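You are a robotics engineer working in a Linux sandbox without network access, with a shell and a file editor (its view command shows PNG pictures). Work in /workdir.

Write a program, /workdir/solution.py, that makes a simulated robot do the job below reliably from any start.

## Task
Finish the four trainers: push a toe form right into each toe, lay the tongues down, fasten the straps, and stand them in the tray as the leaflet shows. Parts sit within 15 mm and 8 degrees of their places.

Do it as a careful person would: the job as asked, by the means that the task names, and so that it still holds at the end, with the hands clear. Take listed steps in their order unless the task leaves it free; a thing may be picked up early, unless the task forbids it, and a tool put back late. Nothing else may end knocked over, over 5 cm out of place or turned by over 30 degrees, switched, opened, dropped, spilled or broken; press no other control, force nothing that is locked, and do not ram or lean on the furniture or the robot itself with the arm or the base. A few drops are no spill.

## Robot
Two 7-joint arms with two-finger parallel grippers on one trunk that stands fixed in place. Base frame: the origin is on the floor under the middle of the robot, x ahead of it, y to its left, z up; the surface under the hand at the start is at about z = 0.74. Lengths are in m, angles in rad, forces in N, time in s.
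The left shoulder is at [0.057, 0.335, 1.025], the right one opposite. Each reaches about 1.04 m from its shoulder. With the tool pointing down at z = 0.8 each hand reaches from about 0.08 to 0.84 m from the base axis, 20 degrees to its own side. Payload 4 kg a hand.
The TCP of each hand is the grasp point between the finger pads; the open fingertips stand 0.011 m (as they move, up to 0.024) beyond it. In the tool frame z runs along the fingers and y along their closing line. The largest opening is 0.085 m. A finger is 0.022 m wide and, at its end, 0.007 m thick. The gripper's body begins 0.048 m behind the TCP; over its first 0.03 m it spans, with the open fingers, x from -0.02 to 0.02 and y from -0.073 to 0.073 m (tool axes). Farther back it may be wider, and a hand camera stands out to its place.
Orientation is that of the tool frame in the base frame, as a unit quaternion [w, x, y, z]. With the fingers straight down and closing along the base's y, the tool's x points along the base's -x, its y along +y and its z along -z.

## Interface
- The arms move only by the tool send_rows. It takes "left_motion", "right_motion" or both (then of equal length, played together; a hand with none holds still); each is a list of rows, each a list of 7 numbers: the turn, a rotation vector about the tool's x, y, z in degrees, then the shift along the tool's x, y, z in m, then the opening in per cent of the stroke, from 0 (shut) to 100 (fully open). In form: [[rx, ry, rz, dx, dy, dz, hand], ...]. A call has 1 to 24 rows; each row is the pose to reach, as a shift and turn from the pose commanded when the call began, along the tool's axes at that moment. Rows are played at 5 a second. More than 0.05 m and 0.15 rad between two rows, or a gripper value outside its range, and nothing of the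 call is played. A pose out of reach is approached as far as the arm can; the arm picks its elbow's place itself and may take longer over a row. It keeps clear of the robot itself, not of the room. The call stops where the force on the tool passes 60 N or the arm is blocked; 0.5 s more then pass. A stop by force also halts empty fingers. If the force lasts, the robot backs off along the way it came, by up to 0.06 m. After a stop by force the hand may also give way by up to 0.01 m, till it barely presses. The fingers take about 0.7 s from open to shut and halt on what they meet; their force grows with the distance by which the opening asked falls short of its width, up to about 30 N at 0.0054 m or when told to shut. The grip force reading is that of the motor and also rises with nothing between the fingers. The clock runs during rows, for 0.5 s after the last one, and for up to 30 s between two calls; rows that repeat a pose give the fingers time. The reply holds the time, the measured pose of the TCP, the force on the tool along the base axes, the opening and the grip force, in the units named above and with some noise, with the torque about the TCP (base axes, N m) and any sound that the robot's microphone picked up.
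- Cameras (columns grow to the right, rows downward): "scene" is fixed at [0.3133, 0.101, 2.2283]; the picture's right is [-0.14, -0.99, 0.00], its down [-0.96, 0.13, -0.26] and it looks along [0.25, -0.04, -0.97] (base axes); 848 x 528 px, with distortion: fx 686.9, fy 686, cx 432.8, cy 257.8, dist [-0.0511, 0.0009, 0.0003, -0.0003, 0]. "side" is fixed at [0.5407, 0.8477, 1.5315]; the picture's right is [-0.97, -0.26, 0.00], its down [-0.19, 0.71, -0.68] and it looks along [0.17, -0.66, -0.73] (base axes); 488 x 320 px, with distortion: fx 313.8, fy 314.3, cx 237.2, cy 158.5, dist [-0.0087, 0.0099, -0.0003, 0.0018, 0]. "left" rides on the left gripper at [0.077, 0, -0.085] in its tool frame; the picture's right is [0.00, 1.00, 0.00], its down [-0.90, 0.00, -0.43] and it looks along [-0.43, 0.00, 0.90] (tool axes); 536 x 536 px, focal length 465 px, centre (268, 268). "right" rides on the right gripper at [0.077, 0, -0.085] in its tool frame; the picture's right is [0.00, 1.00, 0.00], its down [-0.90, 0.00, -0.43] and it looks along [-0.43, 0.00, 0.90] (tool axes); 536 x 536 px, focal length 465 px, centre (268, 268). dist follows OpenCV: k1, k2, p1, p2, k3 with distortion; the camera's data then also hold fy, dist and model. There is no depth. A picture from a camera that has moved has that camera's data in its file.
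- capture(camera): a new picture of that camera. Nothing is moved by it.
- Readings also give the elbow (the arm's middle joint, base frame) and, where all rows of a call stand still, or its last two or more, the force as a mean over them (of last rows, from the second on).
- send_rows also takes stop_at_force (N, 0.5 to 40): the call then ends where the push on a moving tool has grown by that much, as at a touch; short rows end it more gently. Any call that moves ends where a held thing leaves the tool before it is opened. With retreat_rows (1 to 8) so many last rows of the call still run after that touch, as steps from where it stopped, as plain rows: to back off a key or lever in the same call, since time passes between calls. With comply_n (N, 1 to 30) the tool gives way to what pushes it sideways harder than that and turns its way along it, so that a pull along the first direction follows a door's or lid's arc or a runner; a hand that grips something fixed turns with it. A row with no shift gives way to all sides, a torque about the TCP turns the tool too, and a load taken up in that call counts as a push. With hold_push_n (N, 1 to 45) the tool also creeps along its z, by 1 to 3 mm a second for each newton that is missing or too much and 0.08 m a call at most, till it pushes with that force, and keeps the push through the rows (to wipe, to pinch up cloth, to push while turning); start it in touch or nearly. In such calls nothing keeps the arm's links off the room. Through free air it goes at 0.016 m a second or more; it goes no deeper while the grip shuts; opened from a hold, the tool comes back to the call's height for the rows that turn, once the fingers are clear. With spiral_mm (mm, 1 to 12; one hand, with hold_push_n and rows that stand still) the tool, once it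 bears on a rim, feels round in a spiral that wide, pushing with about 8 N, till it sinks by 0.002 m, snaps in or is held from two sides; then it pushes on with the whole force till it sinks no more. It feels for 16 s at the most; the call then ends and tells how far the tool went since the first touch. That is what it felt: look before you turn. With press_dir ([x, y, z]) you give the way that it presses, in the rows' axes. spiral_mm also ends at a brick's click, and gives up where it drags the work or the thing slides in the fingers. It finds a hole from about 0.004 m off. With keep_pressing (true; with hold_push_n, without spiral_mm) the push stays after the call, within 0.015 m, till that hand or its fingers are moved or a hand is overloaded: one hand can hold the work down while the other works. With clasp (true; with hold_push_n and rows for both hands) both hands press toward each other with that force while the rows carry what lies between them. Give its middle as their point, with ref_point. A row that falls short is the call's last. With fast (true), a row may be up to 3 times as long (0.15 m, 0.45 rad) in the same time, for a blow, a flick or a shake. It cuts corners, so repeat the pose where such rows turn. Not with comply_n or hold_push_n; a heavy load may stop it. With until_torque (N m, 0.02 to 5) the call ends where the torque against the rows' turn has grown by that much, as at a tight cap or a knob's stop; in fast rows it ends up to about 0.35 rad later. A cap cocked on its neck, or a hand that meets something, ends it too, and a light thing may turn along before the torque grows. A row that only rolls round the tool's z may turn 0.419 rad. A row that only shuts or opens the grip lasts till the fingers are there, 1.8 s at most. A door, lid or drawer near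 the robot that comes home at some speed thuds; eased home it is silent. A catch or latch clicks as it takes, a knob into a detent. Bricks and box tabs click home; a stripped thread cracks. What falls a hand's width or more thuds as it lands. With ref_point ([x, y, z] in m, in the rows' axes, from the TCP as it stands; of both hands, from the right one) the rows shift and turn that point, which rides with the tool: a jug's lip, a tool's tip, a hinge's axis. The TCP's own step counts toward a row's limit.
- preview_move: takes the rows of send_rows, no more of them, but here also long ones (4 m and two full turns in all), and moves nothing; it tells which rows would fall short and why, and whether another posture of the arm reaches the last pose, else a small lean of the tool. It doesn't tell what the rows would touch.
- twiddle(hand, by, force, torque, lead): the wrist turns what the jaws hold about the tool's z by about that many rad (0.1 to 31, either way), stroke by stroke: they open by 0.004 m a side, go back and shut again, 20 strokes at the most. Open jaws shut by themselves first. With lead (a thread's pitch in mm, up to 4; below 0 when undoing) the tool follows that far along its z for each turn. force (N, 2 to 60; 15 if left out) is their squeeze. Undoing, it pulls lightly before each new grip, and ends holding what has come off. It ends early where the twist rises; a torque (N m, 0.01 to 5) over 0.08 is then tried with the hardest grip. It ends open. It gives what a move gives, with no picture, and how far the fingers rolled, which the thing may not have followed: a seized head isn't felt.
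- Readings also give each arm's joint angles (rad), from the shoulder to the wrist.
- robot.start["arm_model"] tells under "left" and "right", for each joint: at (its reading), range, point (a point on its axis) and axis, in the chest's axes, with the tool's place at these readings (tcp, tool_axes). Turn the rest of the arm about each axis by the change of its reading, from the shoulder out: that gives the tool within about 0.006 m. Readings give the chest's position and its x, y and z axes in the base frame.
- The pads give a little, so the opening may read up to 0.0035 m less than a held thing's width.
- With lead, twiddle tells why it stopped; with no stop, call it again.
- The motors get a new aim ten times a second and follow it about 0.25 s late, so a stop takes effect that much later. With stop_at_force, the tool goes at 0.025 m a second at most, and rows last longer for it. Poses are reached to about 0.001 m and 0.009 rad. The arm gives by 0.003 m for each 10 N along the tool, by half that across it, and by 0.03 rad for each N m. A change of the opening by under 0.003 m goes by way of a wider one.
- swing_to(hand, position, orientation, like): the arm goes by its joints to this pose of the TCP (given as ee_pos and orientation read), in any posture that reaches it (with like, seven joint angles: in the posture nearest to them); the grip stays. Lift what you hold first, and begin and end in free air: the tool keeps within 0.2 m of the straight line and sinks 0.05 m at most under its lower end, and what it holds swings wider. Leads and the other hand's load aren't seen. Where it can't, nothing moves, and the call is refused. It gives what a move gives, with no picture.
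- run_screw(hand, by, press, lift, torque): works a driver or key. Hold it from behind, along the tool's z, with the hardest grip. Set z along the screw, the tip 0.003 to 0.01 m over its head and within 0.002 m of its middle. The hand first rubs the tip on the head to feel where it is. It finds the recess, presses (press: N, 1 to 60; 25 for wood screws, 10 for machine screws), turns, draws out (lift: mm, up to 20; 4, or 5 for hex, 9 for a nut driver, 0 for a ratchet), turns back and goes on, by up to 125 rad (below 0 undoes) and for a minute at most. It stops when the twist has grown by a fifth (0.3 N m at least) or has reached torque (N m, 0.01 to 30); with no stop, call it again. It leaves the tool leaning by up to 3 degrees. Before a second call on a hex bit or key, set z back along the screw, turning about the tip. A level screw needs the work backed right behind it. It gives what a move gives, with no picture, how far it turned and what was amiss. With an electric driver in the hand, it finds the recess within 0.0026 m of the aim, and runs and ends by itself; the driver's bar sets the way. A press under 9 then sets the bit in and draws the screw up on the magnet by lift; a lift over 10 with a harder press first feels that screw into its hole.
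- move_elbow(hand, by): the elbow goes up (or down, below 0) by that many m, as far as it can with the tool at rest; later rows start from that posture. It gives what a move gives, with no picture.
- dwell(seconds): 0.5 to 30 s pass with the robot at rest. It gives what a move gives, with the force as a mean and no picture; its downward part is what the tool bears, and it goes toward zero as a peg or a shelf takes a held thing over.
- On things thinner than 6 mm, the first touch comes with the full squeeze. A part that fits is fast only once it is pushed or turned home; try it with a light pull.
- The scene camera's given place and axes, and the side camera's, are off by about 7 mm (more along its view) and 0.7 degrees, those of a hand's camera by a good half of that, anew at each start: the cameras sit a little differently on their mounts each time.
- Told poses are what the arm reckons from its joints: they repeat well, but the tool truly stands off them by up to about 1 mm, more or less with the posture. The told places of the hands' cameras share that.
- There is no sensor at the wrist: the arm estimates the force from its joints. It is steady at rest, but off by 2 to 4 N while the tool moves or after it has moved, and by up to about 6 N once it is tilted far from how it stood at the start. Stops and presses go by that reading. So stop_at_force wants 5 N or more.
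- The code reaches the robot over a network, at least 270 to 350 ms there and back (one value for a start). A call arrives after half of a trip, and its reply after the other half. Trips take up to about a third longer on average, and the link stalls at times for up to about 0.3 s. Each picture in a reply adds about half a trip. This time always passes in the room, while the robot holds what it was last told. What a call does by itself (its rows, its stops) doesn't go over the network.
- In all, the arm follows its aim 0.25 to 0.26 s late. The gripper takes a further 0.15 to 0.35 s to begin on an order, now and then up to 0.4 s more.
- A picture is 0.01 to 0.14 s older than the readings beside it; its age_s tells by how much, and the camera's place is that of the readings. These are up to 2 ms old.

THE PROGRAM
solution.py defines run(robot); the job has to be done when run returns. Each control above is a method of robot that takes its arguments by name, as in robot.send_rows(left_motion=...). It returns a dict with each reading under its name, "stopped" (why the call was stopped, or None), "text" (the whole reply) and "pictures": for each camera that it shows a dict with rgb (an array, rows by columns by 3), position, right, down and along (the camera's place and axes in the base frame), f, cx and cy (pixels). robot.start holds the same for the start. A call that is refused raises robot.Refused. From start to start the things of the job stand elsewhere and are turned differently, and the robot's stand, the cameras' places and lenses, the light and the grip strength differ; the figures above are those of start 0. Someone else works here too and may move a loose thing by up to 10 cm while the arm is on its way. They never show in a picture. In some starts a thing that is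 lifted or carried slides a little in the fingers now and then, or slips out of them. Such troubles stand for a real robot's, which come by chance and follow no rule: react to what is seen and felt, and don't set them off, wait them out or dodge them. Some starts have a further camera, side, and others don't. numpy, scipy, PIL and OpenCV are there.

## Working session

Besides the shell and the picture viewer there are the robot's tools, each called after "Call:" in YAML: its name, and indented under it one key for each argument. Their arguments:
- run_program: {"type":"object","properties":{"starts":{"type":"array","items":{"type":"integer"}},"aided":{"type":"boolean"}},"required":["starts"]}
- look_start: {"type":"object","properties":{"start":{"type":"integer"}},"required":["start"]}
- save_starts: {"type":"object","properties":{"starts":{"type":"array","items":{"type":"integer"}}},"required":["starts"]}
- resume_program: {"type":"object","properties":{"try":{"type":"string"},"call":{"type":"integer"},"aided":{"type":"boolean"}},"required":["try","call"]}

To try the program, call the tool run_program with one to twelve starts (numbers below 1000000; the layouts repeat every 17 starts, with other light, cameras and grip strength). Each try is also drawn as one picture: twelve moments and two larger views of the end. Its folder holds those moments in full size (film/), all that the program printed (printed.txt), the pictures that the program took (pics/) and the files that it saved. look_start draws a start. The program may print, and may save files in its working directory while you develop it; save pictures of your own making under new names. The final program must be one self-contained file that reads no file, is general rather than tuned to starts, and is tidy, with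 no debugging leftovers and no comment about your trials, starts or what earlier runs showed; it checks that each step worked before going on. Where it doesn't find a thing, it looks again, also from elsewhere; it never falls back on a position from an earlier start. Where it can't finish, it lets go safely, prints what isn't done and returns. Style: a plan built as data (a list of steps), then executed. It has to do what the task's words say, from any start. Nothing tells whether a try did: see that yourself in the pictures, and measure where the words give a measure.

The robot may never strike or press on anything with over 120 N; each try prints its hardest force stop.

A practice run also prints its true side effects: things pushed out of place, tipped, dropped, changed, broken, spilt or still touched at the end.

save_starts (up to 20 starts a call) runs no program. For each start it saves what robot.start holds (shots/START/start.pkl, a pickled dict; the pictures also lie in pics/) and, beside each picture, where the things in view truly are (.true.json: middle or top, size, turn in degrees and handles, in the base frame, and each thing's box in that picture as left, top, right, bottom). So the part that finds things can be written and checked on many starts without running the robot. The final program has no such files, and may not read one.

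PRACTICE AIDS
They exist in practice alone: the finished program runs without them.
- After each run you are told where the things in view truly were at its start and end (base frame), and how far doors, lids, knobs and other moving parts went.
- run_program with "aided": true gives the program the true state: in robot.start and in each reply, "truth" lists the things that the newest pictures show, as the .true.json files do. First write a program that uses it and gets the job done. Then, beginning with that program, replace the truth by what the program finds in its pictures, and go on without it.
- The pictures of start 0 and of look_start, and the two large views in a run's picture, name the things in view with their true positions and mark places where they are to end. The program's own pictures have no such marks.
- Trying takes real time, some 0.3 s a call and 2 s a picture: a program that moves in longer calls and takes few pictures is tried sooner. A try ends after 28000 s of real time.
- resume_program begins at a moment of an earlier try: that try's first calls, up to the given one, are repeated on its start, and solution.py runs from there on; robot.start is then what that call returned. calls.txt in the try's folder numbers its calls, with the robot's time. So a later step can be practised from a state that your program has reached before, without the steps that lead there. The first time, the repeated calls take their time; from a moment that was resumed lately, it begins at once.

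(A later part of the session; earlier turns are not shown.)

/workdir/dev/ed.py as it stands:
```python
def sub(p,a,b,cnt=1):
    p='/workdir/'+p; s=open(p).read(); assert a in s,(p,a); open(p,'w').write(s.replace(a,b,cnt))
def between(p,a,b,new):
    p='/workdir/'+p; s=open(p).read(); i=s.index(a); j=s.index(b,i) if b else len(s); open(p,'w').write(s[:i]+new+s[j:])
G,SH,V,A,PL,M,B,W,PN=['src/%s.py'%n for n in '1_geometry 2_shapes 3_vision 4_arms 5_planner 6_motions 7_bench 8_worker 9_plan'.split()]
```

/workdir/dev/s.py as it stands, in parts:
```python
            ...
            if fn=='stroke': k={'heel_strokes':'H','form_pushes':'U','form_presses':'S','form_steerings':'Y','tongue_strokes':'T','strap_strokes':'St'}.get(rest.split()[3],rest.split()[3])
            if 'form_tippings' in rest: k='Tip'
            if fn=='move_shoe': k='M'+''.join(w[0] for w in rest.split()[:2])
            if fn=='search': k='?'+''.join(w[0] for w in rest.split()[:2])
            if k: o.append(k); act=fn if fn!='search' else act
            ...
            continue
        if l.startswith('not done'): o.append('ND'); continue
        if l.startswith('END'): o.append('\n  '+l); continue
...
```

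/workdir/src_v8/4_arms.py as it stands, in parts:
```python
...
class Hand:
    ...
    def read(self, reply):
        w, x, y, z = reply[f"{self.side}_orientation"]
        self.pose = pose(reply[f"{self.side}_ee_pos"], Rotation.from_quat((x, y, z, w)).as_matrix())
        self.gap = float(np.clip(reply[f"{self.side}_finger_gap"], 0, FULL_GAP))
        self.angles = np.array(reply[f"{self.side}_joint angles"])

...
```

Call:
run_program:
  starts: [120,122,125,126,129,132,137,139]
  aided: true

```text
start 120: the program ran to its end; ended at 4068 s after 1996 calls; force stops 0; side effects: none; picture: runs/035_start120/film.png
truly, at the start (base frame, m): pair tray middle [0.701, 0.094, 0.752], turned -90.0 degrees; blue left trainer middle [0.72, 0.372, 0.793], turned -90.0 degrees; toe form middle [0.903, 0.505, 0.76], turned -29.0 degrees; blue right trainer middle [0.707, 0.56, 0.793], turned -49.0 degrees; toe form middle [0.909, 0.247, 0.76], turned -178.0 degrees; green left trainer middle [0.682, -0.365, 0.793], turned -78.0 degrees; toe form middle [0.887, -0.142, 0.76], turned 0.0 degrees; green right trainer middle [0.693, -0.192, 0.793], turned -86.0 degrees; toe form middle [1.007, -0.321, 0.76], turned -75.0 degrees; green right strap end middle [0.69, -0.114, 0.88], turned to 68.8 degrees (shut 0.0, open 70.0); green right inner collar middle [0.656, -0.167, 0.812], turned to -0.0 degrees (shut 0.0, open 28.0); green right outer collar middle [0.66, -0.223, 0.812], turned to -0.0 degrees (shut 0.0, open 28.0); green right strap middle [0.691, -0.132, 0.824], turned to 86.0 degrees (shut 0.0, open 88.0); green right tongue middle [0.717, -0.191, 0.845], turned to 60.0 degrees (shut 0.0, open 75.0); blue left strap end middle [0.722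, 0.294, 0.88], turned to 68.8 degrees (shut 0.0, open 70.0); green left outer collar middle [0.642, -0.343, 0.812], turned to -0.0 degrees (shut 0.0, open 28.0)
truly, at the end (base frame, m): pair tray middle [0.669, 0.089, 0.752], turned -83.0 degrees; blue left trainer middle [0.72, 0.372, 0.793], turned -90.0 degrees; toe form middle [0.805, 0.425, 0.792], turned -28.0 degrees; blue right trainer middle [0.667, 0.561, 0.793], turned -49.0 degrees; toe form middle [0.811, 0.247, 0.76], turned -174.0 degrees; green left trainer middle [0.696, -0.361, 0.793], turned -79.0 degrees; toe form middle [0.765, -0.189, 0.783], turned -93.0 degrees; green right trainer middle [0.715, -0.187, 0.793], turned -92.0 degrees; toe form middle [0.748, -0.353, 0.783], turned -80.0 degrees; blue left tongue middle [0.744, 0.372, 0.845], turned to 59.7 degrees (shut 0.0, open 75.0); blue left strap end middle [0.722, 0.294, 0.88], turned to 68.8 degrees (shut 0.0, open 70.0); blue left outer collar middle [0.685, 0.401, 0.812], turned to -0.0 degrees (shut 0.0, open 28.0); blue left strap middle [0.722, 0.312, 0.824], turned to 86.0 degrees (shut 0.0, open 88.0); blue left inner collar middle [0.685, 0.344, 0.812], turned to -0.0 degrees (shut 0.0, open 28.0); blue right outer collar middle [0.66, 0.517, 0.812], turned to -0.0 degrees (shut 0.0, open 28.0); blue right tongue middle [0.685, 0.576, 0.845], turned to 60.0 degrees (shut 0.0, open 75.0)
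truly, parts that move: green right strap end turns from 0 (shut) to 70 (open) degrees: 68.8 at the start, 68.8 to 70.4 on the way, 70.4 at the end; green right inner collar turns from 0 (shut) to 28 (open) degrees: -0 at the start, -0 to 14.4 on the way, -0 at the end; green right outer collar turns from 0 (shut) to 28 (open) degrees: -0 at the start, -0 to 20.1 on the way, -0 at the end; green right strap turns from 0 (shut) to 88 (open) degrees: 86 at the start, 86 to 88 on the way, 88 at the end; green right tongue turns from 0 (shut) to 75 (open) degrees: 60 at the start, 60 to 63 on the way, 62.8 at the end; blue left strap end turns from 0 (shut) to 70 (open) degrees: 68.8 at the start, 68.8 to 68.8 on the way, 68.8 at the end; green left outer collar turns from 0 (shut) to 28 (open) degrees: -0 at the start, -0 to 9.8 on the way, -0 at the end; blue left inner collar turns from 0 (shut) to 28 (open) degrees: -0 at the start, -0 to -0 on the way, -0 at the end
 cpu 429

start 122: the program ran to its end; ended at 1015 s after 465 calls; force stops 0; side effects: none; picture: runs/035_start122/film.png
truly, at the start (base frame, m): pair tray middle [0.661, 0.083, 0.752], turned -90.0 degrees; blue left trainer middle [0.648, 0.397, 0.793], turned -86.0 degrees; toe form middle [0.966, 0.453, 0.76], turned 133.0 degrees; blue right trainer middle [0.628, 0.585, 0.793], turned -73.0 degrees; toe form middle [0.891, 0.305, 0.76], turned -169.0 degrees; green left trainer middle [0.642, -0.363, 0.793], turned -97.0 degrees; toe form middle [0.851, -0.193, 0.76], turned -1.0 degrees; green right trainer middle [0.643, -0.199, 0.793], turned -94.0 degrees; toe form middle [0.886, -0.339, 0.76], turned 127.0 degrees; blue left strap end middle [0.657, 0.32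, 0.88], turned to 68.8 degrees (shut 0.0, open 70.0); blue left inner collar middle [0.616, 0.367, 0.812], turned to -0.0 degrees (shut 0.0, open 28.0); blue left strap middle [0.655, 0.338, 0.824], turned to 86.0 degrees (shut 0.0, open 88.0); blue left outer collar middle [0.612, 0.423, 0.812], turned to -0.0 degrees (shut 0.0, open 28.0); blue left tongue middle [0.672, 0.399, 0.845], turned to 60.0 degrees (shut 0.0, open 75.0); green right strap end middle [0.651, -0.122, 0.88], turned to 68.8 degrees (shut 0.0, open 70.0); blue right outer collar middle [0.603, 0.547, 0.812], turned to -0.0 degrees (shut 0.0, open 28.0)
truly, at the end (base frame, m): pair tray middle [0.661, 0.083, 0.752], turned -90.0 degrees; blue left trainer middle [0.641, 0.423, 0.793], turned -87.0 degrees; toe form middle [0.774, 0.62, 0.783], turned -76.0 degrees; blue right trainer middle [0.724, 0.608, 0.793], turned -76.0 degrees; toe form middle [0.675, 0.126, 0.765], turned -121.0 degrees; green left trainer middle [0.673, -0.34, 0.793], turned -119.0 degrees; toe form middle [0.851, -0.193, 0.76], turned -1.0 degrees; green right trainer middle [0.643, -0.199, 0.793], turned -94.0 degrees; toe form middle [0.68, 0.374, 0.821], turned 116.0 degrees; blue left strap end middle [0.648, 0.343, 0.878], turned to 70.4 degrees (shut 0.0, open 70.0); blue left strap middle [0.647, 0.363, 0.824], turned to 88.0 degrees (shut 0.0, open 88.0); green right strap end middle [0.651, -0.122, 0.88], turned to 68.8 degrees (shut 0.0, open 70.0); green right strap middle [0.649, -0.14, 0.824], turned to 86.0 degrees (shut 0.0, open 88.0); blue left inner collar middle [0.608, 0.394, 0.812], turned to -0.0 degrees (shut 0.0, open 28.0); blue left tongue middle [0.672, 0.426, 0.846], turned to 71.9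 degrees (shut 0.0, open 75.0); green right inner collar middle [0.61, -0.169, 0.812], turned to -0.0 degrees (shut 0.0, open 28.0)
truly, parts that move: blue left strap end turns from 0 (shut) to 70 (open) degrees: 68.8 at the start, 68.8 to 70.4 on the way, 70.4 at the end; blue left inner collar turns from 0 (shut) to 28 (open) degrees: -0 at the start, -0 to 13.9 on the way, -0 at the end; blue left strap turns from 0 (shut) to 88 (open) degrees: 86 at the start, 86 to 88 on the way, 88 at the end; blue left outer collar turns from 0 (shut) to 28 (open) degrees: -0 at the start, -0 to 16.6 on the way, -0 at the end; blue left tongue turns from 0 (shut) to 75 (open) degrees: 60 at the start, 60 to 71.9 on the way, 71.9 at the end; green right strap end turns from 0 (shut) to 70 (open) degrees: 68.8 at the start, 68.8 to 68.8 on the way, 68.8 at the end; blue right outer collar turns from 0 (shut) to 28 (open) degrees: -0 at the start, -0 to 11.1 on the way, -0 at the end; green left strap end turns from 0 (shut) to 70 (open) degrees: 68.8 at the start, 68.8 to 70.4 on the way, 70.4 at the end
; cpu 79

start 125: the program ran to its end; ended at 1751 s after 816 calls; force stops 0; side effects: none; picture: runs/035_start125/film.png
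truly, at the start (base frame, m): pair tray middle [0.711, 0.089, 0.752], turned -91.0 degrees; blue left trainer middle [0.698, 0.365, 0.793], turned -90.0 degrees; toe form middle [0.905, 0.494, 0.76], turned 179.0 degrees; blue right trainer middle [0.71, 0.528, 0.793], turned -77.0 degrees; toe form middle [0.893, 0.297, 0.76], turned 179.0 degrees; green left trainer middle [0.685, -0.331, 0.793], turned -94.0 degrees; toe form middle [0.902, -0.191, 0.76], turned -101.0 degrees; green right trainer middle [0.679, -0.201, 0.793], turned -95.0 degrees; toe form middle [0.969, -0.318, 0.76], turned -8.0 degrees; green right strap end middle [0.689, -0.124, 0.88], turned to 68.8 degrees (shut 0.0, open 70.0); green right inner collar middle [0.646, -0.17, 0.812], turned to -0.0 degrees (shut 0.0, open 28.0); blue left strap end middle [0.702, 0.288, 0.88], turned to 68.8 degrees (shut 0.0, open 70.0); green right outer collar middle [0.642, -0.227, 0.812], turned to -0.0 degrees (shut 0.0, open 28.0); green right tongue middle [0.702, -0.204, 0.845], turned to 60.0 degrees (shut 0.0, open 75.0); green right strap middle [0.687, -0.142, 0.824], turned to 86.0 degrees (shut 0.0, open 88.0); blue left inner collar middle [0.664, 0.337, 0.812], turned to -0.0 degrees (shut 0.0, open 28.0)
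truly, at the end (base frame, m): pair tray middle [0.711, 0.089, 0.752], turned -91.0 degrees; blue left trainer middle [0.839, 0.409, 0.793], turned -90.0 degrees; toe form middle [0.643, 0.569, 0.792], turned -91.0 degrees; blue right trainer middle [0.673, 0.576, 0.793], turned -90.0 degrees; toe form middle [0.899, 0.289, 0.76], turned 154.0 degrees; green left trainer middle [0.741, -0.365, 0.793], turned -89.0 degrees; toe form middle [0.642, -0.262, 0.791], turned -99.0 degrees; green right trainer middle [0.667, -0.258, 0.793], turned -98.0 degrees; toe form middle [0.792, -0.365, 0.783], turned -90.0 degrees; green right strap end middle [0.681, -0.179, 0.878], turned to 70.4 degrees (shut 0.0, open 70.0); green right tongue middle [0.692, -0.262, 0.845], turned to 61.7 degrees (shut 0.0, open 75.0); green right outer collar middle [0.629, -0.283, 0.812], turned to -0.0 degrees (shut 0.0, open 28.0); green right inner collar middle [0.636, -0.226, 0.812], turned to -0.0 degrees (shut 0.0, open 28.0); green right strap middle [0.678, -0.199, 0.824], turned to 88.0 degrees (shut 0.0, open 88.0); green left outer collar middle [0.706, -0.336, 0.812], turned to -0.0 degrees (shut 0.0, open 28.0); green left tongue middle [0.766, -0.364, 0.845], turned to 62.0 degrees (shut 0.0, open 75.0)
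truly, parts that move: green right strap end turns from 0 (shut) to 70 (open) degrees: 68.8 at the start, 68.8 to 70.4 on the way, 70.4 at the end; green right inner collar turns from 0 (shut) to 28 (open) degrees: -0 at the start, -0 to 12.4 on the way, -0 at the end; blue left strap end turns from 0 (shut) to 70 (open) degrees: 68.8 at the start, 68.8 to 68.9 on the way, 68.9 at the end; green right outer collar turns from 0 (shut) to 28 (open) degrees: -0 at the start, -0 to 10.6 on the way, -0 at the end; green right tongue turns from 0 (shut) to 75 (open) degrees: 60 at the start, 59.6 to 61.8 on the way, 61.7 at the end; green right strap turns from 0 (shut) to 88 (open) degrees: 86 at the start, 86 to 88 on the way, 88 at the end; blue left inner collar turns from 0 (shut) to 28 (open) degrees: -0 at the start, -0 to -0 on the way, -0 at the end; blue left strap turns from 0 (shut) to 88 (open) degrees: 86 at the start, 86 to 86.1 on the way, 86.1 at the end
 cpu 132

start 126: the program ran to its end; ended at 1547 s after 654 calls; force stops 0; side effects: none; picture: runs/035_start126/film.png
truly, at the start (base frame, m): pair tray middle [0.702, 0.077, 0.752], turned 92.0 degrees; blue left trainer middle [0.713, 0.369, 0.793], turned -86.0 degrees; toe form middle [1.005, 0.399, 0.76], turned -76.0 degrees; blue right trainer middle [0.698, 0.489, 0.793], turned -90.0 degrees; toe form middle [0.883, 0.368, 0.76], turned -179.0 degrees; green left trainer middle [0.673, -0.352, 0.793], turned -89.0 degrees; toe form middle [0.957, -0.19, 0.76], turned -85.0 degrees; green right trainer middle [0.706, -0.227, 0.793], turned -89.0 degrees; toe form middle [0.894, -0.353, 0.76], turned 23.0 degrees; green right strap end middle [0.708, -0.15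, 0.88], turned to 68.8 degrees (shut 0.0, open 70.0); green right inner collar middle [0.67, -0.2, 0.812], turned to -0.0 degrees (shut 0.0, open 28.0); green right outer collar middle [0.672, -0.257, 0.812], turned to -0.0 degrees (shut 0.0, open 28.0); green left outer collar middle [0.638, -0.323, 0.812], turned to -0.0 degrees (shut 0.0, open 28.0); green right strap middle [0.707, -0.167, 0.824], turned to 86.0 degrees (shut 0.0, open 88.0); green right tongue middle [0.73, -0.227, 0.845], turned to 60.0 degrees (shut 0.0, open 75.0); green left tongue middle [0.697, -0.351, 0.845], turned to 60.0 degrees (shut 0.0, open 75.0)
truly, at the end (base frame, m): pair tray middle [0.705, 0.078, 0.752], turned 91.0 degrees; blue left trainer middle [0.73, 0.372, 0.793], turned -85.0 degrees; toe form middle [0.752, 0.491, 0.783], turned -91.0 degrees; blue right trainer middle [0.702, 0.492, 0.793], turned -91.0 degrees; toe form middle [0.78, 0.374, 0.783], turned -82.0 degrees; green left trainer middle [0.901, -0.371, 0.793], turned -91.0 degrees; toe form middle [0.819, -0.222, 0.783], turned -90.0 degrees; green right trainer middle [0.77, -0.221, 0.793], turned -91.0 degrees; toe form middle [0.951, -0.373, 0.783], turned -90.0 degrees; blue left strap end middle [0.739, 0.291, 0.878], turned to 70.4 degrees (shut 0.0, open 70.0); blue left tongue middle [0.754, 0.374, 0.845], turned to 61.1 degrees (shut 0.0, open 75.0); blue left outer collar middle [0.693, 0.398, 0.812], turned to -0.0 degrees (shut 0.0, open 28.0); blue left inner collar middle [0.697, 0.341, 0.812], turned to -0.0 degrees (shut 0.0, open 28.0); blue left strap middle [0.737, 0.312, 0.824], turned to 88.0 degrees (shut 0.0, open 88.0); blue right outer collar middle [0.667, 0.463, 0.812], turned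 to -0.0 degrees (shut 0.0, open 28.0); blue right tongue middle [0.727, 0.49, 0.845], turned to 61.2 degrees (shut 0.0, open 75.0)
truly, parts that move: green right strap end turns from 0 (shut) to 70 (open) degrees: 68.8 at the start, 68.8 to 70.4 on the way, 70.4 at the end; green right inner collar turns from 0 (shut) to 28 (open) degrees: -0 at the start, -0 to 14 on the way, -0 at the end; green right outer collar turns from 0 (shut) to 28 (open) degrees: -0 at the start, -0 to 9.7 on the way, -0 at the end; green left outer collar turns from 0 (shut) to 28 (open) degrees: -0 at the start, -0 to 9.7 on the way, -0 at the end; green right strap turns from 0 (shut) to 88 (open) degrees: 86 at the start, 86 to 88 on the way, 88 at the end; green right tongue turns from 0 (shut) to 75 (open) degrees: 60 at the start, 59.9 to 63.9 on the way, 63.8 at the end; green left tongue turns from 0 (shut) to 75 (open) degrees: 60 at the start, 59.5 to 62.2 on the way, 62.1 at the end; green left strap end turns from 0 (shut) to 70 (open) degrees: 68.8 at the start, 68.8 to 69.8 on the way, 69.8 at the end
; cpu 87

start 129: the program ran to its end; ended at 1704 s after 741 calls; force stops 0; side effects: none; picture: runs/035_start129/film.png
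truly, at the start (base frame, m): pair tray middle [0.713, 0.081, 0.752], turned -89.0 degrees; blue left trainer middle [0.696, 0.371, 0.793], turned -92.0 degrees; toe form middle [0.93, 0.508, 0.76], turned 112.0 degrees; blue right trainer middle [0.694, 0.565, 0.793], turned -4.0 degrees; toe form middle [0.895, 0.356, 0.76], turned -178.0 degrees; green left trainer middle [0.697, -0.374, 0.793], turned -80.0 degrees; toe form middle [0.893, -0.19, 0.76], turned 3.0 degrees; green right trainer middle [0.701, -0.232, 0.793], turned -93.0 degrees; toe form middle [0.952, -0.3, 0.76], turned 88.0 degrees; green right strap end middle [0.708, -0.155, 0.88], turned to 68.8 degrees (shut 0.0, open 70.0); green right inner collar middle [0.667, -0.203, 0.812], turned to -0.0 degrees (shut 0.0, open 28.0); green right strap middle [0.706, -0.173, 0.824], turned to 86.0 degrees (shut 0.0, open 88.0); blue left strap end middle [0.696, 0.294, 0.88], turned to 68.8 degrees (shut 0.0, open 70.0); green right outer collar middle [0.665, -0.26, 0.812], turned to -0.0 degrees (shut 0.0, open 28.0); green right tongue middle [0.725, -0.234, 0.845], turned to 60.0 degrees (shut 0.0, open 75.0); blue left inner collar middle [0.66, 0.345, 0.812], turned to -0.0 degrees (shut 0.0, open 28.0)
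truly, at the end (base frame, m): pair tray middle [0.714, 0.081, 0.752], turned -89.0 degrees; blue left trainer middle [0.704, 0.368, 0.793], turned -95.0 degrees; toe form middle [0.733, 0.613, 0.783], turned -48.0 degrees; blue right trainer middle [0.698, 0.575, 0.793], turned -45.0 degrees; toe form middle [0.755, 0.363, 0.783], turned -94.0 degrees; green left trainer middle [0.714, -0.371, 0.793], turned -80.0 degrees; toe form middle [0.675, -0.25, 0.791], turned -96.0 degrees; green right trainer middle [0.7, -0.245, 0.793], turned -94.0 degrees; toe form middle [0.765, -0.363, 0.783], turned -80.0 degrees; blue left strap end middle [0.7, 0.289, 0.879], turned to 69.6 degrees (shut 0.0, open 70.0); blue left tongue middle [0.728, 0.367, 0.845], turned to 61.0 degrees (shut 0.0, open 75.0); blue left inner collar middle [0.667, 0.344, 0.812], turned to -0.0 degrees (shut 0.0, open 28.0); blue left outer collar middle [0.672, 0.4, 0.812], turned to -0.0 degrees (shut 0.0, open 28.0); blue left strap middle [0.701, 0.308, 0.824], turned to 87.0 degrees (shut 0.0, open 88.0); blue right outer collar middle [0.695, 0.53, 0.812], turned to -0.0 degrees (shut 0.0, open 28.0); blue right inner collar middle [0.654, 0.57, 0.812], turned to -0.0 degrees (shut 0.0, open 28.0)
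truly, parts that move: green right strap end turns from 0 (shut) to 70 (open) degrees: 68.8 at the start, 68.8 to 69.3 on the way, 69.3 at the end; green right inner collar turns from 0 (shut) to 28 (open) degrees: -0 at the start, -0 to 12.2 on the way, -0 at the end; green right strap turns from 0 (shut) to 88 (open) degrees: 86 at the start, 86 to 86.6 on the way, 86.6 at the end; blue left strap end turns from 0 (shut) to 70 (open) degrees: 68.8 at the start, 68.8 to 69.6 on the way, 69.6 at the end; green right outer collar turns from 0 (shut) to 28 (open) degrees: -0 at the start, -0 to 10.3 on the way, -0 at the end; green right tongue turns from 0 (shut) to 75 (open) degrees: 60 at the start, 60 to 62.6 on the way, 62.6 at the end; blue left inner collar turns from 0 (shut) to 28 (open) degrees: -0 at the start, -0 to 11.4 on the way, -0 at the end; blue left strap turns from 0 (shut) to 88 (open) degrees: 86 at the start, 86 to 87 on the way, 87 at the end
 cpu 102

start 132: the program ran to its end; ended at 1987 s after 827 calls; force stops 0; side effects: none; picture: runs/035_start132/film.png
truly, at the start (base frame, m): pair tray middle [0.725, 0.08, 0.752], turned -90.0 degrees; blue left trainer middle [0.712, 0.368, 0.793], turned -85.0 degrees; toe form middle [0.913, 0.513, 0.76], turned 111.0 degrees; blue right trainer middle [0.678, 0.518, 0.793], turned -84.0 degrees; toe form middle [0.885, 0.363, 0.76], turned 179.0 degrees; green left trainer middle [0.672, -0.335, 0.793], turned -90.0 degrees; toe form middle [0.978, -0.208, 0.76], turned 92.0 degrees; green right trainer middle [0.698, -0.218, 0.793], turned -92.0 degrees; toe form middle [0.879, -0.364, 0.76], turned 155.0 degrees; green right strap end middle [0.704, -0.141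, 0.88], turned to 68.8 degrees (shut 0.0, open 70.0); green right inner collar middle [0.664, -0.188, 0.812], turned to -0.0 degrees (shut 0.0, open 28.0); green right strap middle [0.703, -0.158, 0.824], turned to 86.0 degrees (shut 0.0, open 88.0); green right outer collar middle [0.662, -0.245, 0.812], turned to -0.0 degrees (shut 0.0, open 28.0); green right tongue middle [0.721, -0.219, 0.845], turned to 60.0 degrees (shut 0.0, open 75.0); green left outer collar middle [0.638, -0.306, 0.812], turned to -0.0 degrees (shut 0.0, open 28.0); green left tongue middle [0.696, -0.334, 0.845], turned to 60.0 degrees (shut 0.0, open 75.0)
truly, at the end (base frame, m): pair tray middle [0.72, 0.051, 0.752], turned -93.0 degrees; blue left trainer middle [0.722, 0.412, 0.793], turned -84.0 degrees; toe form middle [0.774, 0.415, 0.783], turned -85.0 degrees; blue right trainer middle [0.689, 0.518, 0.793], turned -85.0 degrees; toe form middle [0.74, 0.525, 0.783], turned -87.0 degrees; green left trainer middle [0.648, -0.297, 0.793], turned -94.0 degrees; toe form middle [0.698, -0.3, 0.783], turned -95.0 degrees; green right trainer middle [0.744, -0.204, 0.793], turned -96.0 degrees; toe form middle [0.796, -0.205, 0.783], turned -99.0 degrees; blue left strap end middle [0.733, 0.332, 0.878], turned to 70.4 degrees (shut 0.0, open 70.0); blue left tongue middle [0.747, 0.415, 0.845], turned to 62.4 degrees (shut 0.0, open 75.0); blue left outer collar middle [0.684, 0.438, 0.812], turned to -0.0 degrees (shut 0.0, open 28.0); blue left inner collar middle [0.69, 0.381, 0.812], turned to -0.0 degrees (shut 0.0, open 28.0); blue right outer collar middle [0.657, 0.486, 0.812], turned to -0.0 degrees (shut 0.0, open 28.0); blue right tongue middle [0.714, 0.52, 0.845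], turned to 62.3 degrees (shut 0.0, open 75.0); blue left strap middle [0.73, 0.353, 0.824], turned to 88.0 degrees (shut 0.0, open 88.0)
truly, parts that move: green right strap end turns from 0 (shut) to 70 (open) degrees: 68.8 at the start, 68.8 to 70.4 on the way, 70.4 at the end; green right inner collar turns from 0 (shut) to 28 (open) degrees: -0 at the start, -0 to 14.7 on the way, -0 at the end; green right strap turns from 0 (shut) to 88 (open) degrees: 86 at the start, 86 to 88 on the way, 88 at the end; green right outer collar turns from 0 (shut) to 28 (open) degrees: -0 at the start, -0 to 20.9 on the way, -0 at the end; green right tongue turns from 0 (shut) to 75 (open) degrees: 60 at the start, 59.7 to 60 on the way, 59.7 at the end; green left outer collar turns from 0 (shut) to 28 (open) degrees: -0 at the start, -0 to 17.3 on the way, -0 at the end; green left tongue turns from 0 (shut) to 75 (open) degrees: 60 at the start, 60 to 61.3 on the way, 61.2 at the end; green left strap end turns from 0 (shut) to 70 (open) degrees: 68.8 at the start, 68.8 to 70.4 on the way, 70.4 at the end
 cpu 127

start 137: the program ran to its end; ended at 1759 s after 771 calls; force stops 0; side effects: none; picture: runs/035_start137/film.png
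truly, at the start (base frame, m): pair tray middle [0.701, 0.094, 0.752], turned -90.0 degrees; blue left trainer middle [0.72, 0.372, 0.793], turned -90.0 degrees; toe form middle [0.903, 0.506, 0.76], turned -29.0 degrees; blue right trainer middle [0.707, 0.561, 0.793], turned -49.0 degrees; toe form middle [0.909, 0.248, 0.76], turned -178.0 degrees; green left trainer middle [0.682, -0.364, 0.793], turned -78.0 degrees; toe form middle [0.887, -0.142, 0.76], turned 0.0 degrees; green right trainer middle [0.693, -0.191, 0.793], turned -86.0 degrees; toe form middle [1.007, -0.32, 0.76], turned -75.0 degrees; green right strap end middle [0.69, -0.114, 0.88], turned to 68.8 degrees (shut 0.0, open 70.0); green right inner collar middle [0.656, -0.166, 0.812], turned to -0.0 degrees (shut 0.0, open 28.0); green right strap middle [0.691, -0.132, 0.824], turned to 86.0 degrees (shut 0.0, open 88.0); green right outer collar middle [0.661, -0.223, 0.812], turned to -0.0 degrees (shut 0.0, open 28.0); green right tongue middle [0.717, -0.19, 0.845], turned to 60.0 degrees (shut 0.0, open 75.0); green left outer collar middle [0.642, -0.343, 0.812], turned to -0.0 degrees (shut 0.0, open 28.0); blue right strap end middle [0.658, 0.621, 0.88], turned to 68.8 degrees (shut 0.0, open 70.0)
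truly, at the end (base frame, m): pair tray middle [0.691, 0.084, 0.752], turned -93.0 degrees; blue left trainer middle [0.729, 0.372, 0.793], turned -90.0 degrees; toe form middle [0.754, 0.625, 0.783], turned -46.0 degrees; blue right trainer middle [0.721, 0.586, 0.793], turned -44.0 degrees; toe form middle [0.78, 0.37, 0.783], turned -91.0 degrees; green left trainer middle [0.673, -0.364, 0.793], turned -78.0 degrees; toe form middle [0.725, -0.066, 0.756], turned -85.0 degrees; green right trainer middle [0.68, -0.217, 0.793], turned -90.0 degrees; toe form middle [0.724, -0.355, 0.783], turned -78.0 degrees; blue left strap end middle [0.731, 0.294, 0.879], turned to 69.0 degrees (shut 0.0, open 70.0); blue left tongue middle [0.753, 0.373, 0.845], turned to 60.5 degrees (shut 0.0, open 75.0); blue left inner collar middle [0.694, 0.344, 0.812], turned to -0.0 degrees (shut 0.0, open 28.0); blue left outer collar middle [0.694, 0.401, 0.812], turned to -0.0 degrees (shut 0.0, open 28.0); blue left strap middle [0.731, 0.312, 0.824], turned to 86.3 degrees (shut 0.0, open 88.0); blue right outer collar middle [0.718, 0.54, 0.812], turned to -0.0 degrees (shut 0.0, open 28.0); blue right inner collar middle [0.677, 0.579, 0.812], turned to -0.0 degrees (shut 0.0, open 28.0)
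truly, parts that move: green right strap end turns from 0 (shut) to 70 (open) degrees: 68.8 at the start, 68.8 to 70.4 on the way, 70.4 at the end; green right inner collar turns from 0 (shut) to 28 (open) degrees: -0 at the start, -0 to -0 on the way, -0 at the end; green right strap turns from 0 (shut) to 88 (open) degrees: 86 at the start, 86 to 88 on the way, 88 at the end; green right outer collar turns from 0 (shut) to 28 (open) degrees: -0 at the start, -0 to -0 on the way, -0 at the end; green right tongue turns from 0 (shut) to 75 (open) degrees: 60 at the start, 59.8 to 60 on the way, 59.8 at the end; green left outer collar turns from 0 (shut) to 28 (open) degrees: -0 at the start, -0 to 10.3 on the way, -0 at the end; blue right strap end turns from 0 (shut) to 70 (open) degrees: 68.8 at the start, 68.8 to 70.4 on the way, 70.4 at the end; blue right strap turns from 0 (shut) to 88 (open) degrees: 86 at the start, 86 to 88 on the way, 88 at the end
 cpu 100

start 139: the program ran to its end; ended at 1208 s after 523 calls; force stops 0; side effects: none; picture: runs/035_start139/film.png
truly, at the start (base frame, m): pair tray middle [0.661, 0.083, 0.752], turned -90.0 degrees; blue left trainer middle [0.648, 0.397, 0.793], turned -86.0 degrees; toe form middle [0.966, 0.453, 0.76], turned 133.0 degrees; blue right trainer middle [0.628, 0.585, 0.793], turned -73.0 degrees; toe form middle [0.891, 0.305, 0.76], turned -169.0 degrees; green left trainer middle [0.642, -0.363, 0.793], turned -97.0 degrees; toe form middle [0.851, -0.193, 0.76], turned -1.0 degrees; green right trainer middle [0.643, -0.199, 0.793], turned -94.0 degrees; toe form middle [0.886, -0.339, 0.76], turned 127.0 degrees; green right strap end middle [0.651, -0.122,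 0.88], turned to 68.8 degrees (shut 0.0, open 70.0); green right inner collar middle [0.61, -0.169, 0.812], turned to -0.0 degrees (shut 0.0, open 28.0); green right strap middle [0.649, -0.14, 0.824], turned to 86.0 degrees (shut 0.0, open 88.0); green right tongue middle [0.667, -0.201, 0.845], turned to 60.0 degrees (shut 0.0, open 75.0); blue left strap end middle [0.657, 0.32, 0.88], turned to 68.8 degrees (shut 0.0, open 70.0); green right outer collar middle [0.607, -0.226, 0.812], turned to -0.0 degrees (shut 0.0, open 28.0); blue left strap middle [0.655, 0.338, 0.824], turned to 86.0 degrees (shut 0.0, open 88.0)
truly, at the end (base frame, m): pair tray middle [0.661, 0.083, 0.752], turned -90.0 degrees; blue left trainer middle [0.649, 0.352, 0.793], turned -86.0 degrees; toe form middle [0.765, -0.384, 0.783], turned -90.0 degrees; blue right trainer middle [0.657, 0.602, 0.793], turned -64.0 degrees; toe form middle [0.702, 0.626, 0.783], turned -68.0 degrees; green left trainer middle [0.714, -0.383, 0.793], turned -90.0 degrees; toe form middle [0.677, -0.286, 0.767], turned -100.0 degrees; green right trainer middle [0.643, -0.199, 0.793], turned -94.0 degrees; toe form middle [0.663, -0.301, 0.751], turned 86.0 degrees; blue left strap end middle [0.657, 0.275, 0.879], turned to 68.9 degrees (shut 0.0, open 70.0); green left strap end middle [0.717, -0.463, 0.878], turned to 70.4 degrees (shut 0.0, open 70.0); blue left inner collar middle [0.616, 0.321, 0.812], turned to -0.0 degrees (shut 0.0, open 28.0); blue left outer collar middle [0.612, 0.378, 0.812], turned to -0.0 degrees (shut 0.0, open 28.0); green left tongue middle [0.739, -0.382, 0.845], turned to 61.0 degrees (shut 0.0, open 75.0); blue left tongue middle [0.672, 0.354, 0.845], turned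 to 60.0 degrees (shut 0.0, open 75.0); blue left strap middle [0.656, 0.292, 0.824], turned to 86.1 degrees (shut 0.0, open 88.0)
truly, parts that move: green right strap end turns from 0 (shut) to 70 (open) degrees: 68.8 at the start, 68.8 to 68.8 on the way, 68.8 at the end; green right inner collar turns from 0 (shut) to 28 (open) degrees: -0 at the start, -0 to -0 on the way, -0 at the end; green right strap turns from 0 (shut) to 88 (open) degrees: 86 at the start, 86 to 86 on the way, 86 at the end; green right tongue turns from 0 (shut) to 75 (open) degrees: 60 at the start, 59.8 to 60 on the way, 59.8 at the end; blue left strap end turns from 0 (shut) to 70 (open) degrees: 68.8 at the start, 68.8 to 68.9 on the way, 68.9 at the end; green right outer collar turns from 0 (shut) to 28 (open) degrees: -0 at the start, -0 to -0 on the way, -0 at the end; blue left strap turns from 0 (shut) to 88 (open) degrees: 86 at the start, 86 to 86.1 on the way, 86.1 at the end; blue left inner collar turns from 0 (shut) to 28 (open) degrees: -0 at the start, -0 to -0 on the way, -0 at the end
; cpu 75
```

```bash
cd /workdir; cp -r src src_v9; python3 - <<'EOF'
exec(open('/workdir/dev/ed.py').read())
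sub('dev/s.py',"            if 'form_tippings' in rest: k='Tip'\n","            if 'form_tippings' in rest: k='Tip'\n            if 'form_steerings' in rest: k='Y'\n")
sub('dev/s.py',"        if l.startswith('not done')","        if l.startswith('INJECTED'): o.append('\\n     INJ'+re.sub(r'[\\[\\]() ]|0\\.','',l.split(' ',3)[3])); continue\n        if 'released on purpose' in l: continue\n        if l.startswith('not done')")
EOF
python3 dev/s.py 035 | cut -c1-900
```

```text
== 120 Mbr 
  #40 I:br P thud#50 ~ 
     INJ755,483,751,169 ?f 
  #58 I:br D ~ D ~ P ~ 
     INJ805,425,792,39 ?f 
  #111 I:br ?f ?bl N ?f ?bl ?f ?f [lost sight of form] ?f 
  #231 I:br ?bl ?f ?f [lost sight of form] ?f 
  #283 I:br ?bl N ?f ?bl ?f ?f [lost sight of form] ?f 
  #377 I:br ?bl ?f...x3 [lost sight of form] ?f ?f 
  #457 I:br ?bl ?f...x3 [lost sight of form] ?f ?f 
  #537 I:br ?bl ?f ?f [form unseen] ?bl 
  #573 I:br ?bl ?f ?f [lost sight of form] ?f 
  #625 I:br ?bl N ?f ?bl ?f ?f [lost sight of form] ?f 
  #719 I:br ?bl ?f ?f [lost sight of form] ?f 
  #767 I:br ?bl ?f ?f [lost sight of form] ?f ND ?bl 
  #824 I:gl ?f ?bl P ?f (-13,1,58 t19 y0)s54/1.3 U ?bl (27,1,42 t1 y0)s23/2.6 U ?f (53,-2,43 t1 y-1)s1/-1926130857349747 ?bl ?f ?f 
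  #973 I:gr ?bl N ?f ?bl D t ?f ?bl P ~ 
     INJ759,-06,774,10 ?f ?f 
  #1091 I:gr D ~ ~ 
     INJ741,018,77,10 ?f 
  #1111 I:gr D ~ P (-17,-7,51 t18 y-3)s67/-14.3 H (16,-4,42 t2 y-9)s35/2.6 U (51,3,43 t1 y-6)s1/8.813668317347258 Y (50,3,43 t1 y-6)s1/8.813668317347258 Y (51,2,43 t1 y-5)s1/7.313668317347258 U (51,2,43 t1 y-3)s1/4.313668317347258 [SKEWED] 
  #1228 I:bl ?f ?f [lost sight of form] ?f 
  #1274 I:bl ?f ?f [lost sight of form] ?f 
  #1320 I:bl ?f ?bl ?f...x3 [lost sight of form] ?f 
  #1414 I:bl ?f ?bl ?f...x3 [lost sight of form] ?f 
  #1508 I:bl ?f ?f ?bl ?f ?f [form unseen] ?bl 
  #1588 I:bl ?f ?bl ?f ?f [lost sight of form] ?f 
  #1668 I:bl ?f ?bl ?f ?f [form unseen] ?bl 
  #1732 I:bl ?f ?bl ?f ?f [lost sight of form] ?f 
  #1808 I:bl ?f ?bl ?f ?f [lost sight of form] ?f 
  #1884 I:bl ?f...x3 [lost sight of form] ?f 
  #1932 I:bl ?f ?bl ?f ?f [lost sight of form] [lost sight of form] [During handling of above exception, another exce] [too many setbacks] 
  END 1996 calls 4067.4 s; cpu 429
== 122 
  #29 I:br D D P ~ (-17,-0,59 t21 y1)s56/1.3 H (-16,0,58 t19 y1)s56/2.6 H (-13,0,57 t20 y1)s54/1.3 U (12,-2,49 t10 y-3)s33/-1.3 U (51,-0,43 t1 y0)s1/-0.5 
  #128 I:gl D P ~ 
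     INJ61,-36,818,100 ?f (-32,-1,78 t100 y-102)srolled/0 X D ~ ?gl [lost sight of green left] ?gl ?gl...x10 ?gl [lost sight of green left] ND ?gl 
  #310 I:bl D ~ P ~ 
     INJ891,305,76,0,737,214,77,10 ?f 
  #349 I:bl D ~ P ~ 
     INJ683,347,828,101 ?f (31,-52,88 t101 y-138)sNone/0 
  #383 I:bl N P ~ 
     INJ612,396,808,98,685,349,824,109 ?f (34,-50,84 t109 y-151)srolled/0 X D ~ 
  #430 I:bl D ~ reach#446 [right hand was stopped on its way] reach#447 reach#448 [right hand was stopped on its way] reach#449 reach#450 [right hand was stopped on its way] reach#451 reach#452 [right hand was stopped on its way] reach#453 reach#454 [right hand was stopped on its way] reach#455 reach#456 [right hand was stopped on its way] reach#457 reach#458 [right hand was stopped on its way] reach#459 reach#460 [right hand was stopped on its way] reach#461 reach#462 [right hand was stopped on its way] reach#463 ND reach#464 [right hand was stopped on its way] reach#465 [right hand was stopped on its way] [During handling of above exception, another exce] [too many setbacks] 
  END 465 calls 1015.0 s; cpu 79
== 125 Mbr 
  #40 I:br N N t N...x3 D D P thud#142 ~ 
     INJ68,453,754,157 ?f (-11,-61,14 t157 y175)sNone/0 Mbr 
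  #164 I:br Mbl Mbr D ~ ~ P ~ (-30,-7,52 t18 y-1)srolled/0 X D [left hand nohold] ~ ?f X [noway reach into blue right] X [noway reach into blue right] X D [left hand nohold] ~ ?f X [noway reach into blue right]...x6 ND 
  #288 I:gl P ~ 
     INJ721,-404,797,53 ?f 
  #307 I:gl ?f N N D P ~ 
     INJ721,-404,797,53,772,-27,751,169 ?f Mgl 
  #414 I:gl N Mgl D ~ ~ Mgl t D P ~ 
     INJ807,-156,751,169,741,-275,751,169 ?f 
  #514 I:gl Mgr Mgl ?f N N D ~ Mgl D ~ P (-8,1,57 t18 y0)s49/0 U (26,4,42 t1 y3)s25/1.3 U (51,-1,43 t1 y-1)s1/-1 
  #673 I:gr ?f [form unseen] 
  #679 I:gr ?f [form unseen] 
  #685 I:gr ?f [form unseen] 
  #691 I:gr Mgr N D ~ D ~ P ~ (-24,-7,51 t19 y-1)srolled/0 X D [right hand nohold] ~ ?f X [noway reach into green right] X [noway reach into green right] X D [right hand nohold] ~ ?f X [noway reach into green right]...x4 [noway reach into green right] [During handling of above exception, another exce] [too many setbacks] 
  END 816 calls 1750.2 s; cpu 132
== 126 
  #28 I:gl P ~ 
     INJ769,-284,766,102 ?f Mgl 
  #59 I:gl N [form moved] 
  #70 I:gl N N D D ~ 
     INJ607,031,759,173 ?f 
  #134 I:gl D ~ D ~ D P ~ 
     INJ743,-296,751,169,72,-06,765,0 ?f 
  #204 I:gl P LEFT#221 (-7,1,56 t18 y-1)s49/1.3 U (27,2,42 t1 y0)s26/3.9000000000000004 U (51,-0,43 t1 y1)s2/-0.9073869142650252 
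  #251 I:br P ~ 
     INJ831,445,76,0,883,367,76,0 ?f 
  #270 I:br D ~ ~ P ~ t (-1,-1,77 t48 y0)sstanding/0 Tip (-8,-2,57 t17 y-1)s50/-2.6 U (24,-2,42 t2 y-3)s28/0 U (50,1,43 t1 y-1)s2/1.5 [SKEWED] 
  #356 I:gr Mgr t Mgl D ~ ~ Mgr D P ~ (-18,-2,60 t20 y0)s59/-1.3 H t (-17,-2,59 t19 y-1)s56/-2.6 H ?gr (-14,-1,58 t20 y0)s56/-3.9000000000000004 U (24,-3,42 t1 y-2)s26/-2.6 U (51,-0,43 t1 y0)s2/-0.5 [SKEWED] 
  #517 I:bl N N D D P ~ t (-2,1,77 t48 y0)sstanding/0 Tip (1,-0,72 t39 y0)sstanding/0 E (-9,6,50 t17 y2)s57/14.3 H (22,3,42 t2 y9)s27/-1.3 U (51,-4,43 t1 y6)s1/-9.618500624961701 Y (50,-2,43 t1 y3)s2/-3.813668317347258 
  END 654 calls 1546.3 s; cpu 87
== 129 Mbr 
  #40 I:br D [form moved] 
  #50 I:br D D P (-20,-8,51 t19 y-3)s69/-15.600000000000001 H (21,-4,42 t2 y-9)s29/1.3 U (52,3,43 t1 y-6)s0/9.21774004495899 Y (50,4,43 t1 y-6)s2/9.313668317347258 Y (50,4,43 t1 y-7)s1/9.813668317347258 U (51,4,43 t1 y-5)s0/8.71774004495899 Y (52,2,43 t1 y-3)s1/5.407386914265026 
  #189 I:gl D D P thud#232 ~ 
     INJ893,-19,76,0 ?f 
  #241 I:gl N N D ~ D ~ P ~ 
     INJ895,-191,76,0,814,-134,77,22 ?f 
  #319 I:gl Mgr N...x4 [form moved] 
  #385 I:gl D ~ P ~ 
     INJ963,-17,76,0,804,-144,772,29 ?f 
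  #419 I:gl D ~ P (-10,2,57 t19 y0)s52/1.3 U (28,1,42 t1 y0)s25/1.3 U (52,-1,43 t1 y0)s1/0.40738691426502516 
  #481 I:gr N [form moved] 
  #492 I:gr N [form moved] 
  #503 I:gr N...x3 D P ~ 
     INJ796,-069,774,18 ?f 
  #573 I:gr D ~ P (-26,-6,51 t19 y-2)srolled/0 X D [right hand nohold] ~ ?f X [noway reach into green right] X [noway reach into green right] X D [right hand nohold] ~ ?f X [noway reach into green right]...x4 ND 
  #657 I:bl N N D LEFT#690 ~ [left hand was stopped on its way] ?f 
  #698 I:bl P (-8,2,57 t18 y-1)s49/2.6 U (30,2,42 t1 y0)s21/2.6 U (51,-1,43 t1 y1)s2/-1.9073869142650253 
  END 741 calls 1703.0 s; cpu 102
== 132 
  #29 I:br D ~ 
     INJ795,211,774,16 ?f 
  #48 I:br D ~ P ~ 
     INJ799,302,771,153,885,363,76,0 ?f 
  #84 I:br N N D D P LEFT#155 (-7,-2,56 t17 y-1)s49/-5.2 U (-2,-5,49 t15 y-2)s51/-11.700000000000001 H (28,-3,42 t1 y-7)s22/1.3 U (51,3,43 t1 y-2)s1/4.313668317347258 
  #194 I:gl D D P ~ 
     INJ645,-338,816,98 ?f (-27,-3,76 t98 y-104)srolled/0 X D ~ [right hand nohold] ?f 
  #265 I:gl D ~ P ~ 
     INJ636,-305,806,104 ?f (-29,-1,66 t104 y-104)srolled/0 X D ~ [right hand nohold] ?f Mgl ~ ~ 
  #336 I:gl D ~ P LEFT#373 (-8,1,57 t18 y0)s49/2.6 U (27,2,42 t1 y0)s23/2.6 U (51,-1,43 t1 y-1)s1/0 [SKEWED] 
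  #415 I:gr N D P ~ t (-9,-0,83 t72 y0)sstanding/0 Tip (-19,-7,51 t18 y-3)s67/-13 H (21,-4,42 t2 y-10)s28/0 U (51,4,43 t1 y-6)s1/9.21774004495899 Y = Y = U (51,2,43 t1 y-3)s2/6.21774004495899 [SKEWED] Y (51,4,43 t1 y-5)s1/7.813668317347257 Y = U (51,4,43 t1 y-3)s0/5.907386914265025 
  #603 I:bl Mbl Mbl ~ N...x4 D ~ t ~ Mbl ~ ~ D ~ t D ~ t D ~ [got no toe form into hand] 
  #767 I:bl D t P (-9,1,57 t18 y1)s50/2.6 U (28,1,42 t1 y1)s22/2.6 U (52,-2,43 t1 y-1)s1/-1.9073869142650253 
  END 827 calls 1986.4 s; cpu 127
== 137 Mbr 
  #42 I:br P (-13,-2,58 t19 y-1)s54/-7.800000000000001 U (-8,-6,49 t16 y-4)s57/-11.700000000000001 H (24,-4,42 t2 y-9)s25/2.6 U (51,4,43 t1 y-5)s0/9.71774004495899 Y (50,3,43 t1 y-6)s1/9.71774004495899 Y (51,5,43 t1 y-6)s1/9.71774004495899 U (51,3,43 t1 y-4)s1/8.217740044958989 Y (52,4,43 t1 y-4)s0/7.407386914265026 Y (50,4,43 t1 y-4)s1/9.21774004495899 U (51,3,43 t1 y-2)s0/5.407386914265026 
  #184 I:gl P ~ 
     INJ815,-398,76,0 ?f 
  #203 I:gl N Mgl t D t P (-7,1,56 t18 y0)s48/2.6 U (16,3,42 t2 y7)s35/0 U (52,-2,43 t1 y0)s1/-2.9073869142650253 
  #294 I:gr N Mgr N D ~ t P thud#360 ~ 
     INJ738,-036,756,169 ?f 
  #368 I:gr D ~ D ~ D P ~ 
     INJ732,-072,756,169,724,-355,783,1 ?f 
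  #437 I:gr Mgr Mgr t N Mgr D ~ D ~ t P thud#545 ~ 
     INJ718,-066,756,169,724,-355,783,1 ?f 
  #553 I:gr N t [right hand was stopped on its way] 
  #565 I:gr N t [right hand was stopped on its way] 
  #577 I:gr N t [right hand was stopped on its way] 
  #589 I:gr N t [right hand was stopped on its way] 
  #601 I:gr N t [right hand was stopped on its way] 
  #613 I:gr N t [right hand was stopped on its way] 
  #625 I:gr N t [right hand was stopped on its way] 
  #637 I:gr N t [right hand was stopped on its way] 
  #649 I:gr N t [right hand was stopped on its way] ND 
  #664 I:bl N...x3 t N D P LEFT#744 (-6,1,56 t17 y-1)s48/1.3 U (18,2,42 t2 y3)s32/0 U (51,-2,43 t1 y-1)s1/-0.5 
  END 771 calls 1757.8 s; cpu 100
== 139 
  #27 I:br D ~ 
     INJ831,15,77,22 ?f 
  #46 I:br D ~ P thud#73 ~ 
     INJ565,46,751,169 ?f 
  #81 I:br N P (-23,-6,51 t19 y-3)s71/-14.3 H t (-22,-6,51 t19 y1)s70/-15.600000000000001 H (8,-6,45 t8 y-10)s41/-5.2 U (8,-6,45 t6 y-9)s42/-5.2 S (43,1,43 t1 y-9)s8/9.118500624961701 Y (43,1,43 t1 y-8)s9/9.618500624961701 Y = U (51,2,43 t1 y-4)s2/6.407386914265025 
  #201 I:gl D P ~ 
     INJ671,-297,751,169 ?f 
  #234 I:gl N [form moved] 
  #245 I:gl Mgl D t Mgl P ~ 
     INJ677,-286,767,8,663,-301,751,169 ?f 
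  #339 I:gl ?f [form unseen] 
  #343 I:gl Mbl D ~ D ~ P ~ (-9,2,57 t19 y0)s50/2.6 U (29,2,42 t1 y1)s21/0 U (51,-1,43 t1 y0)s2/0 [SKEWED] 
  #454 I:bl ?f [no toe form is left on table] ND 
  #489 I:gr ?f [no toe form is left on table] ND 
  END 523 calls 1207.4 s; cpu 75
```

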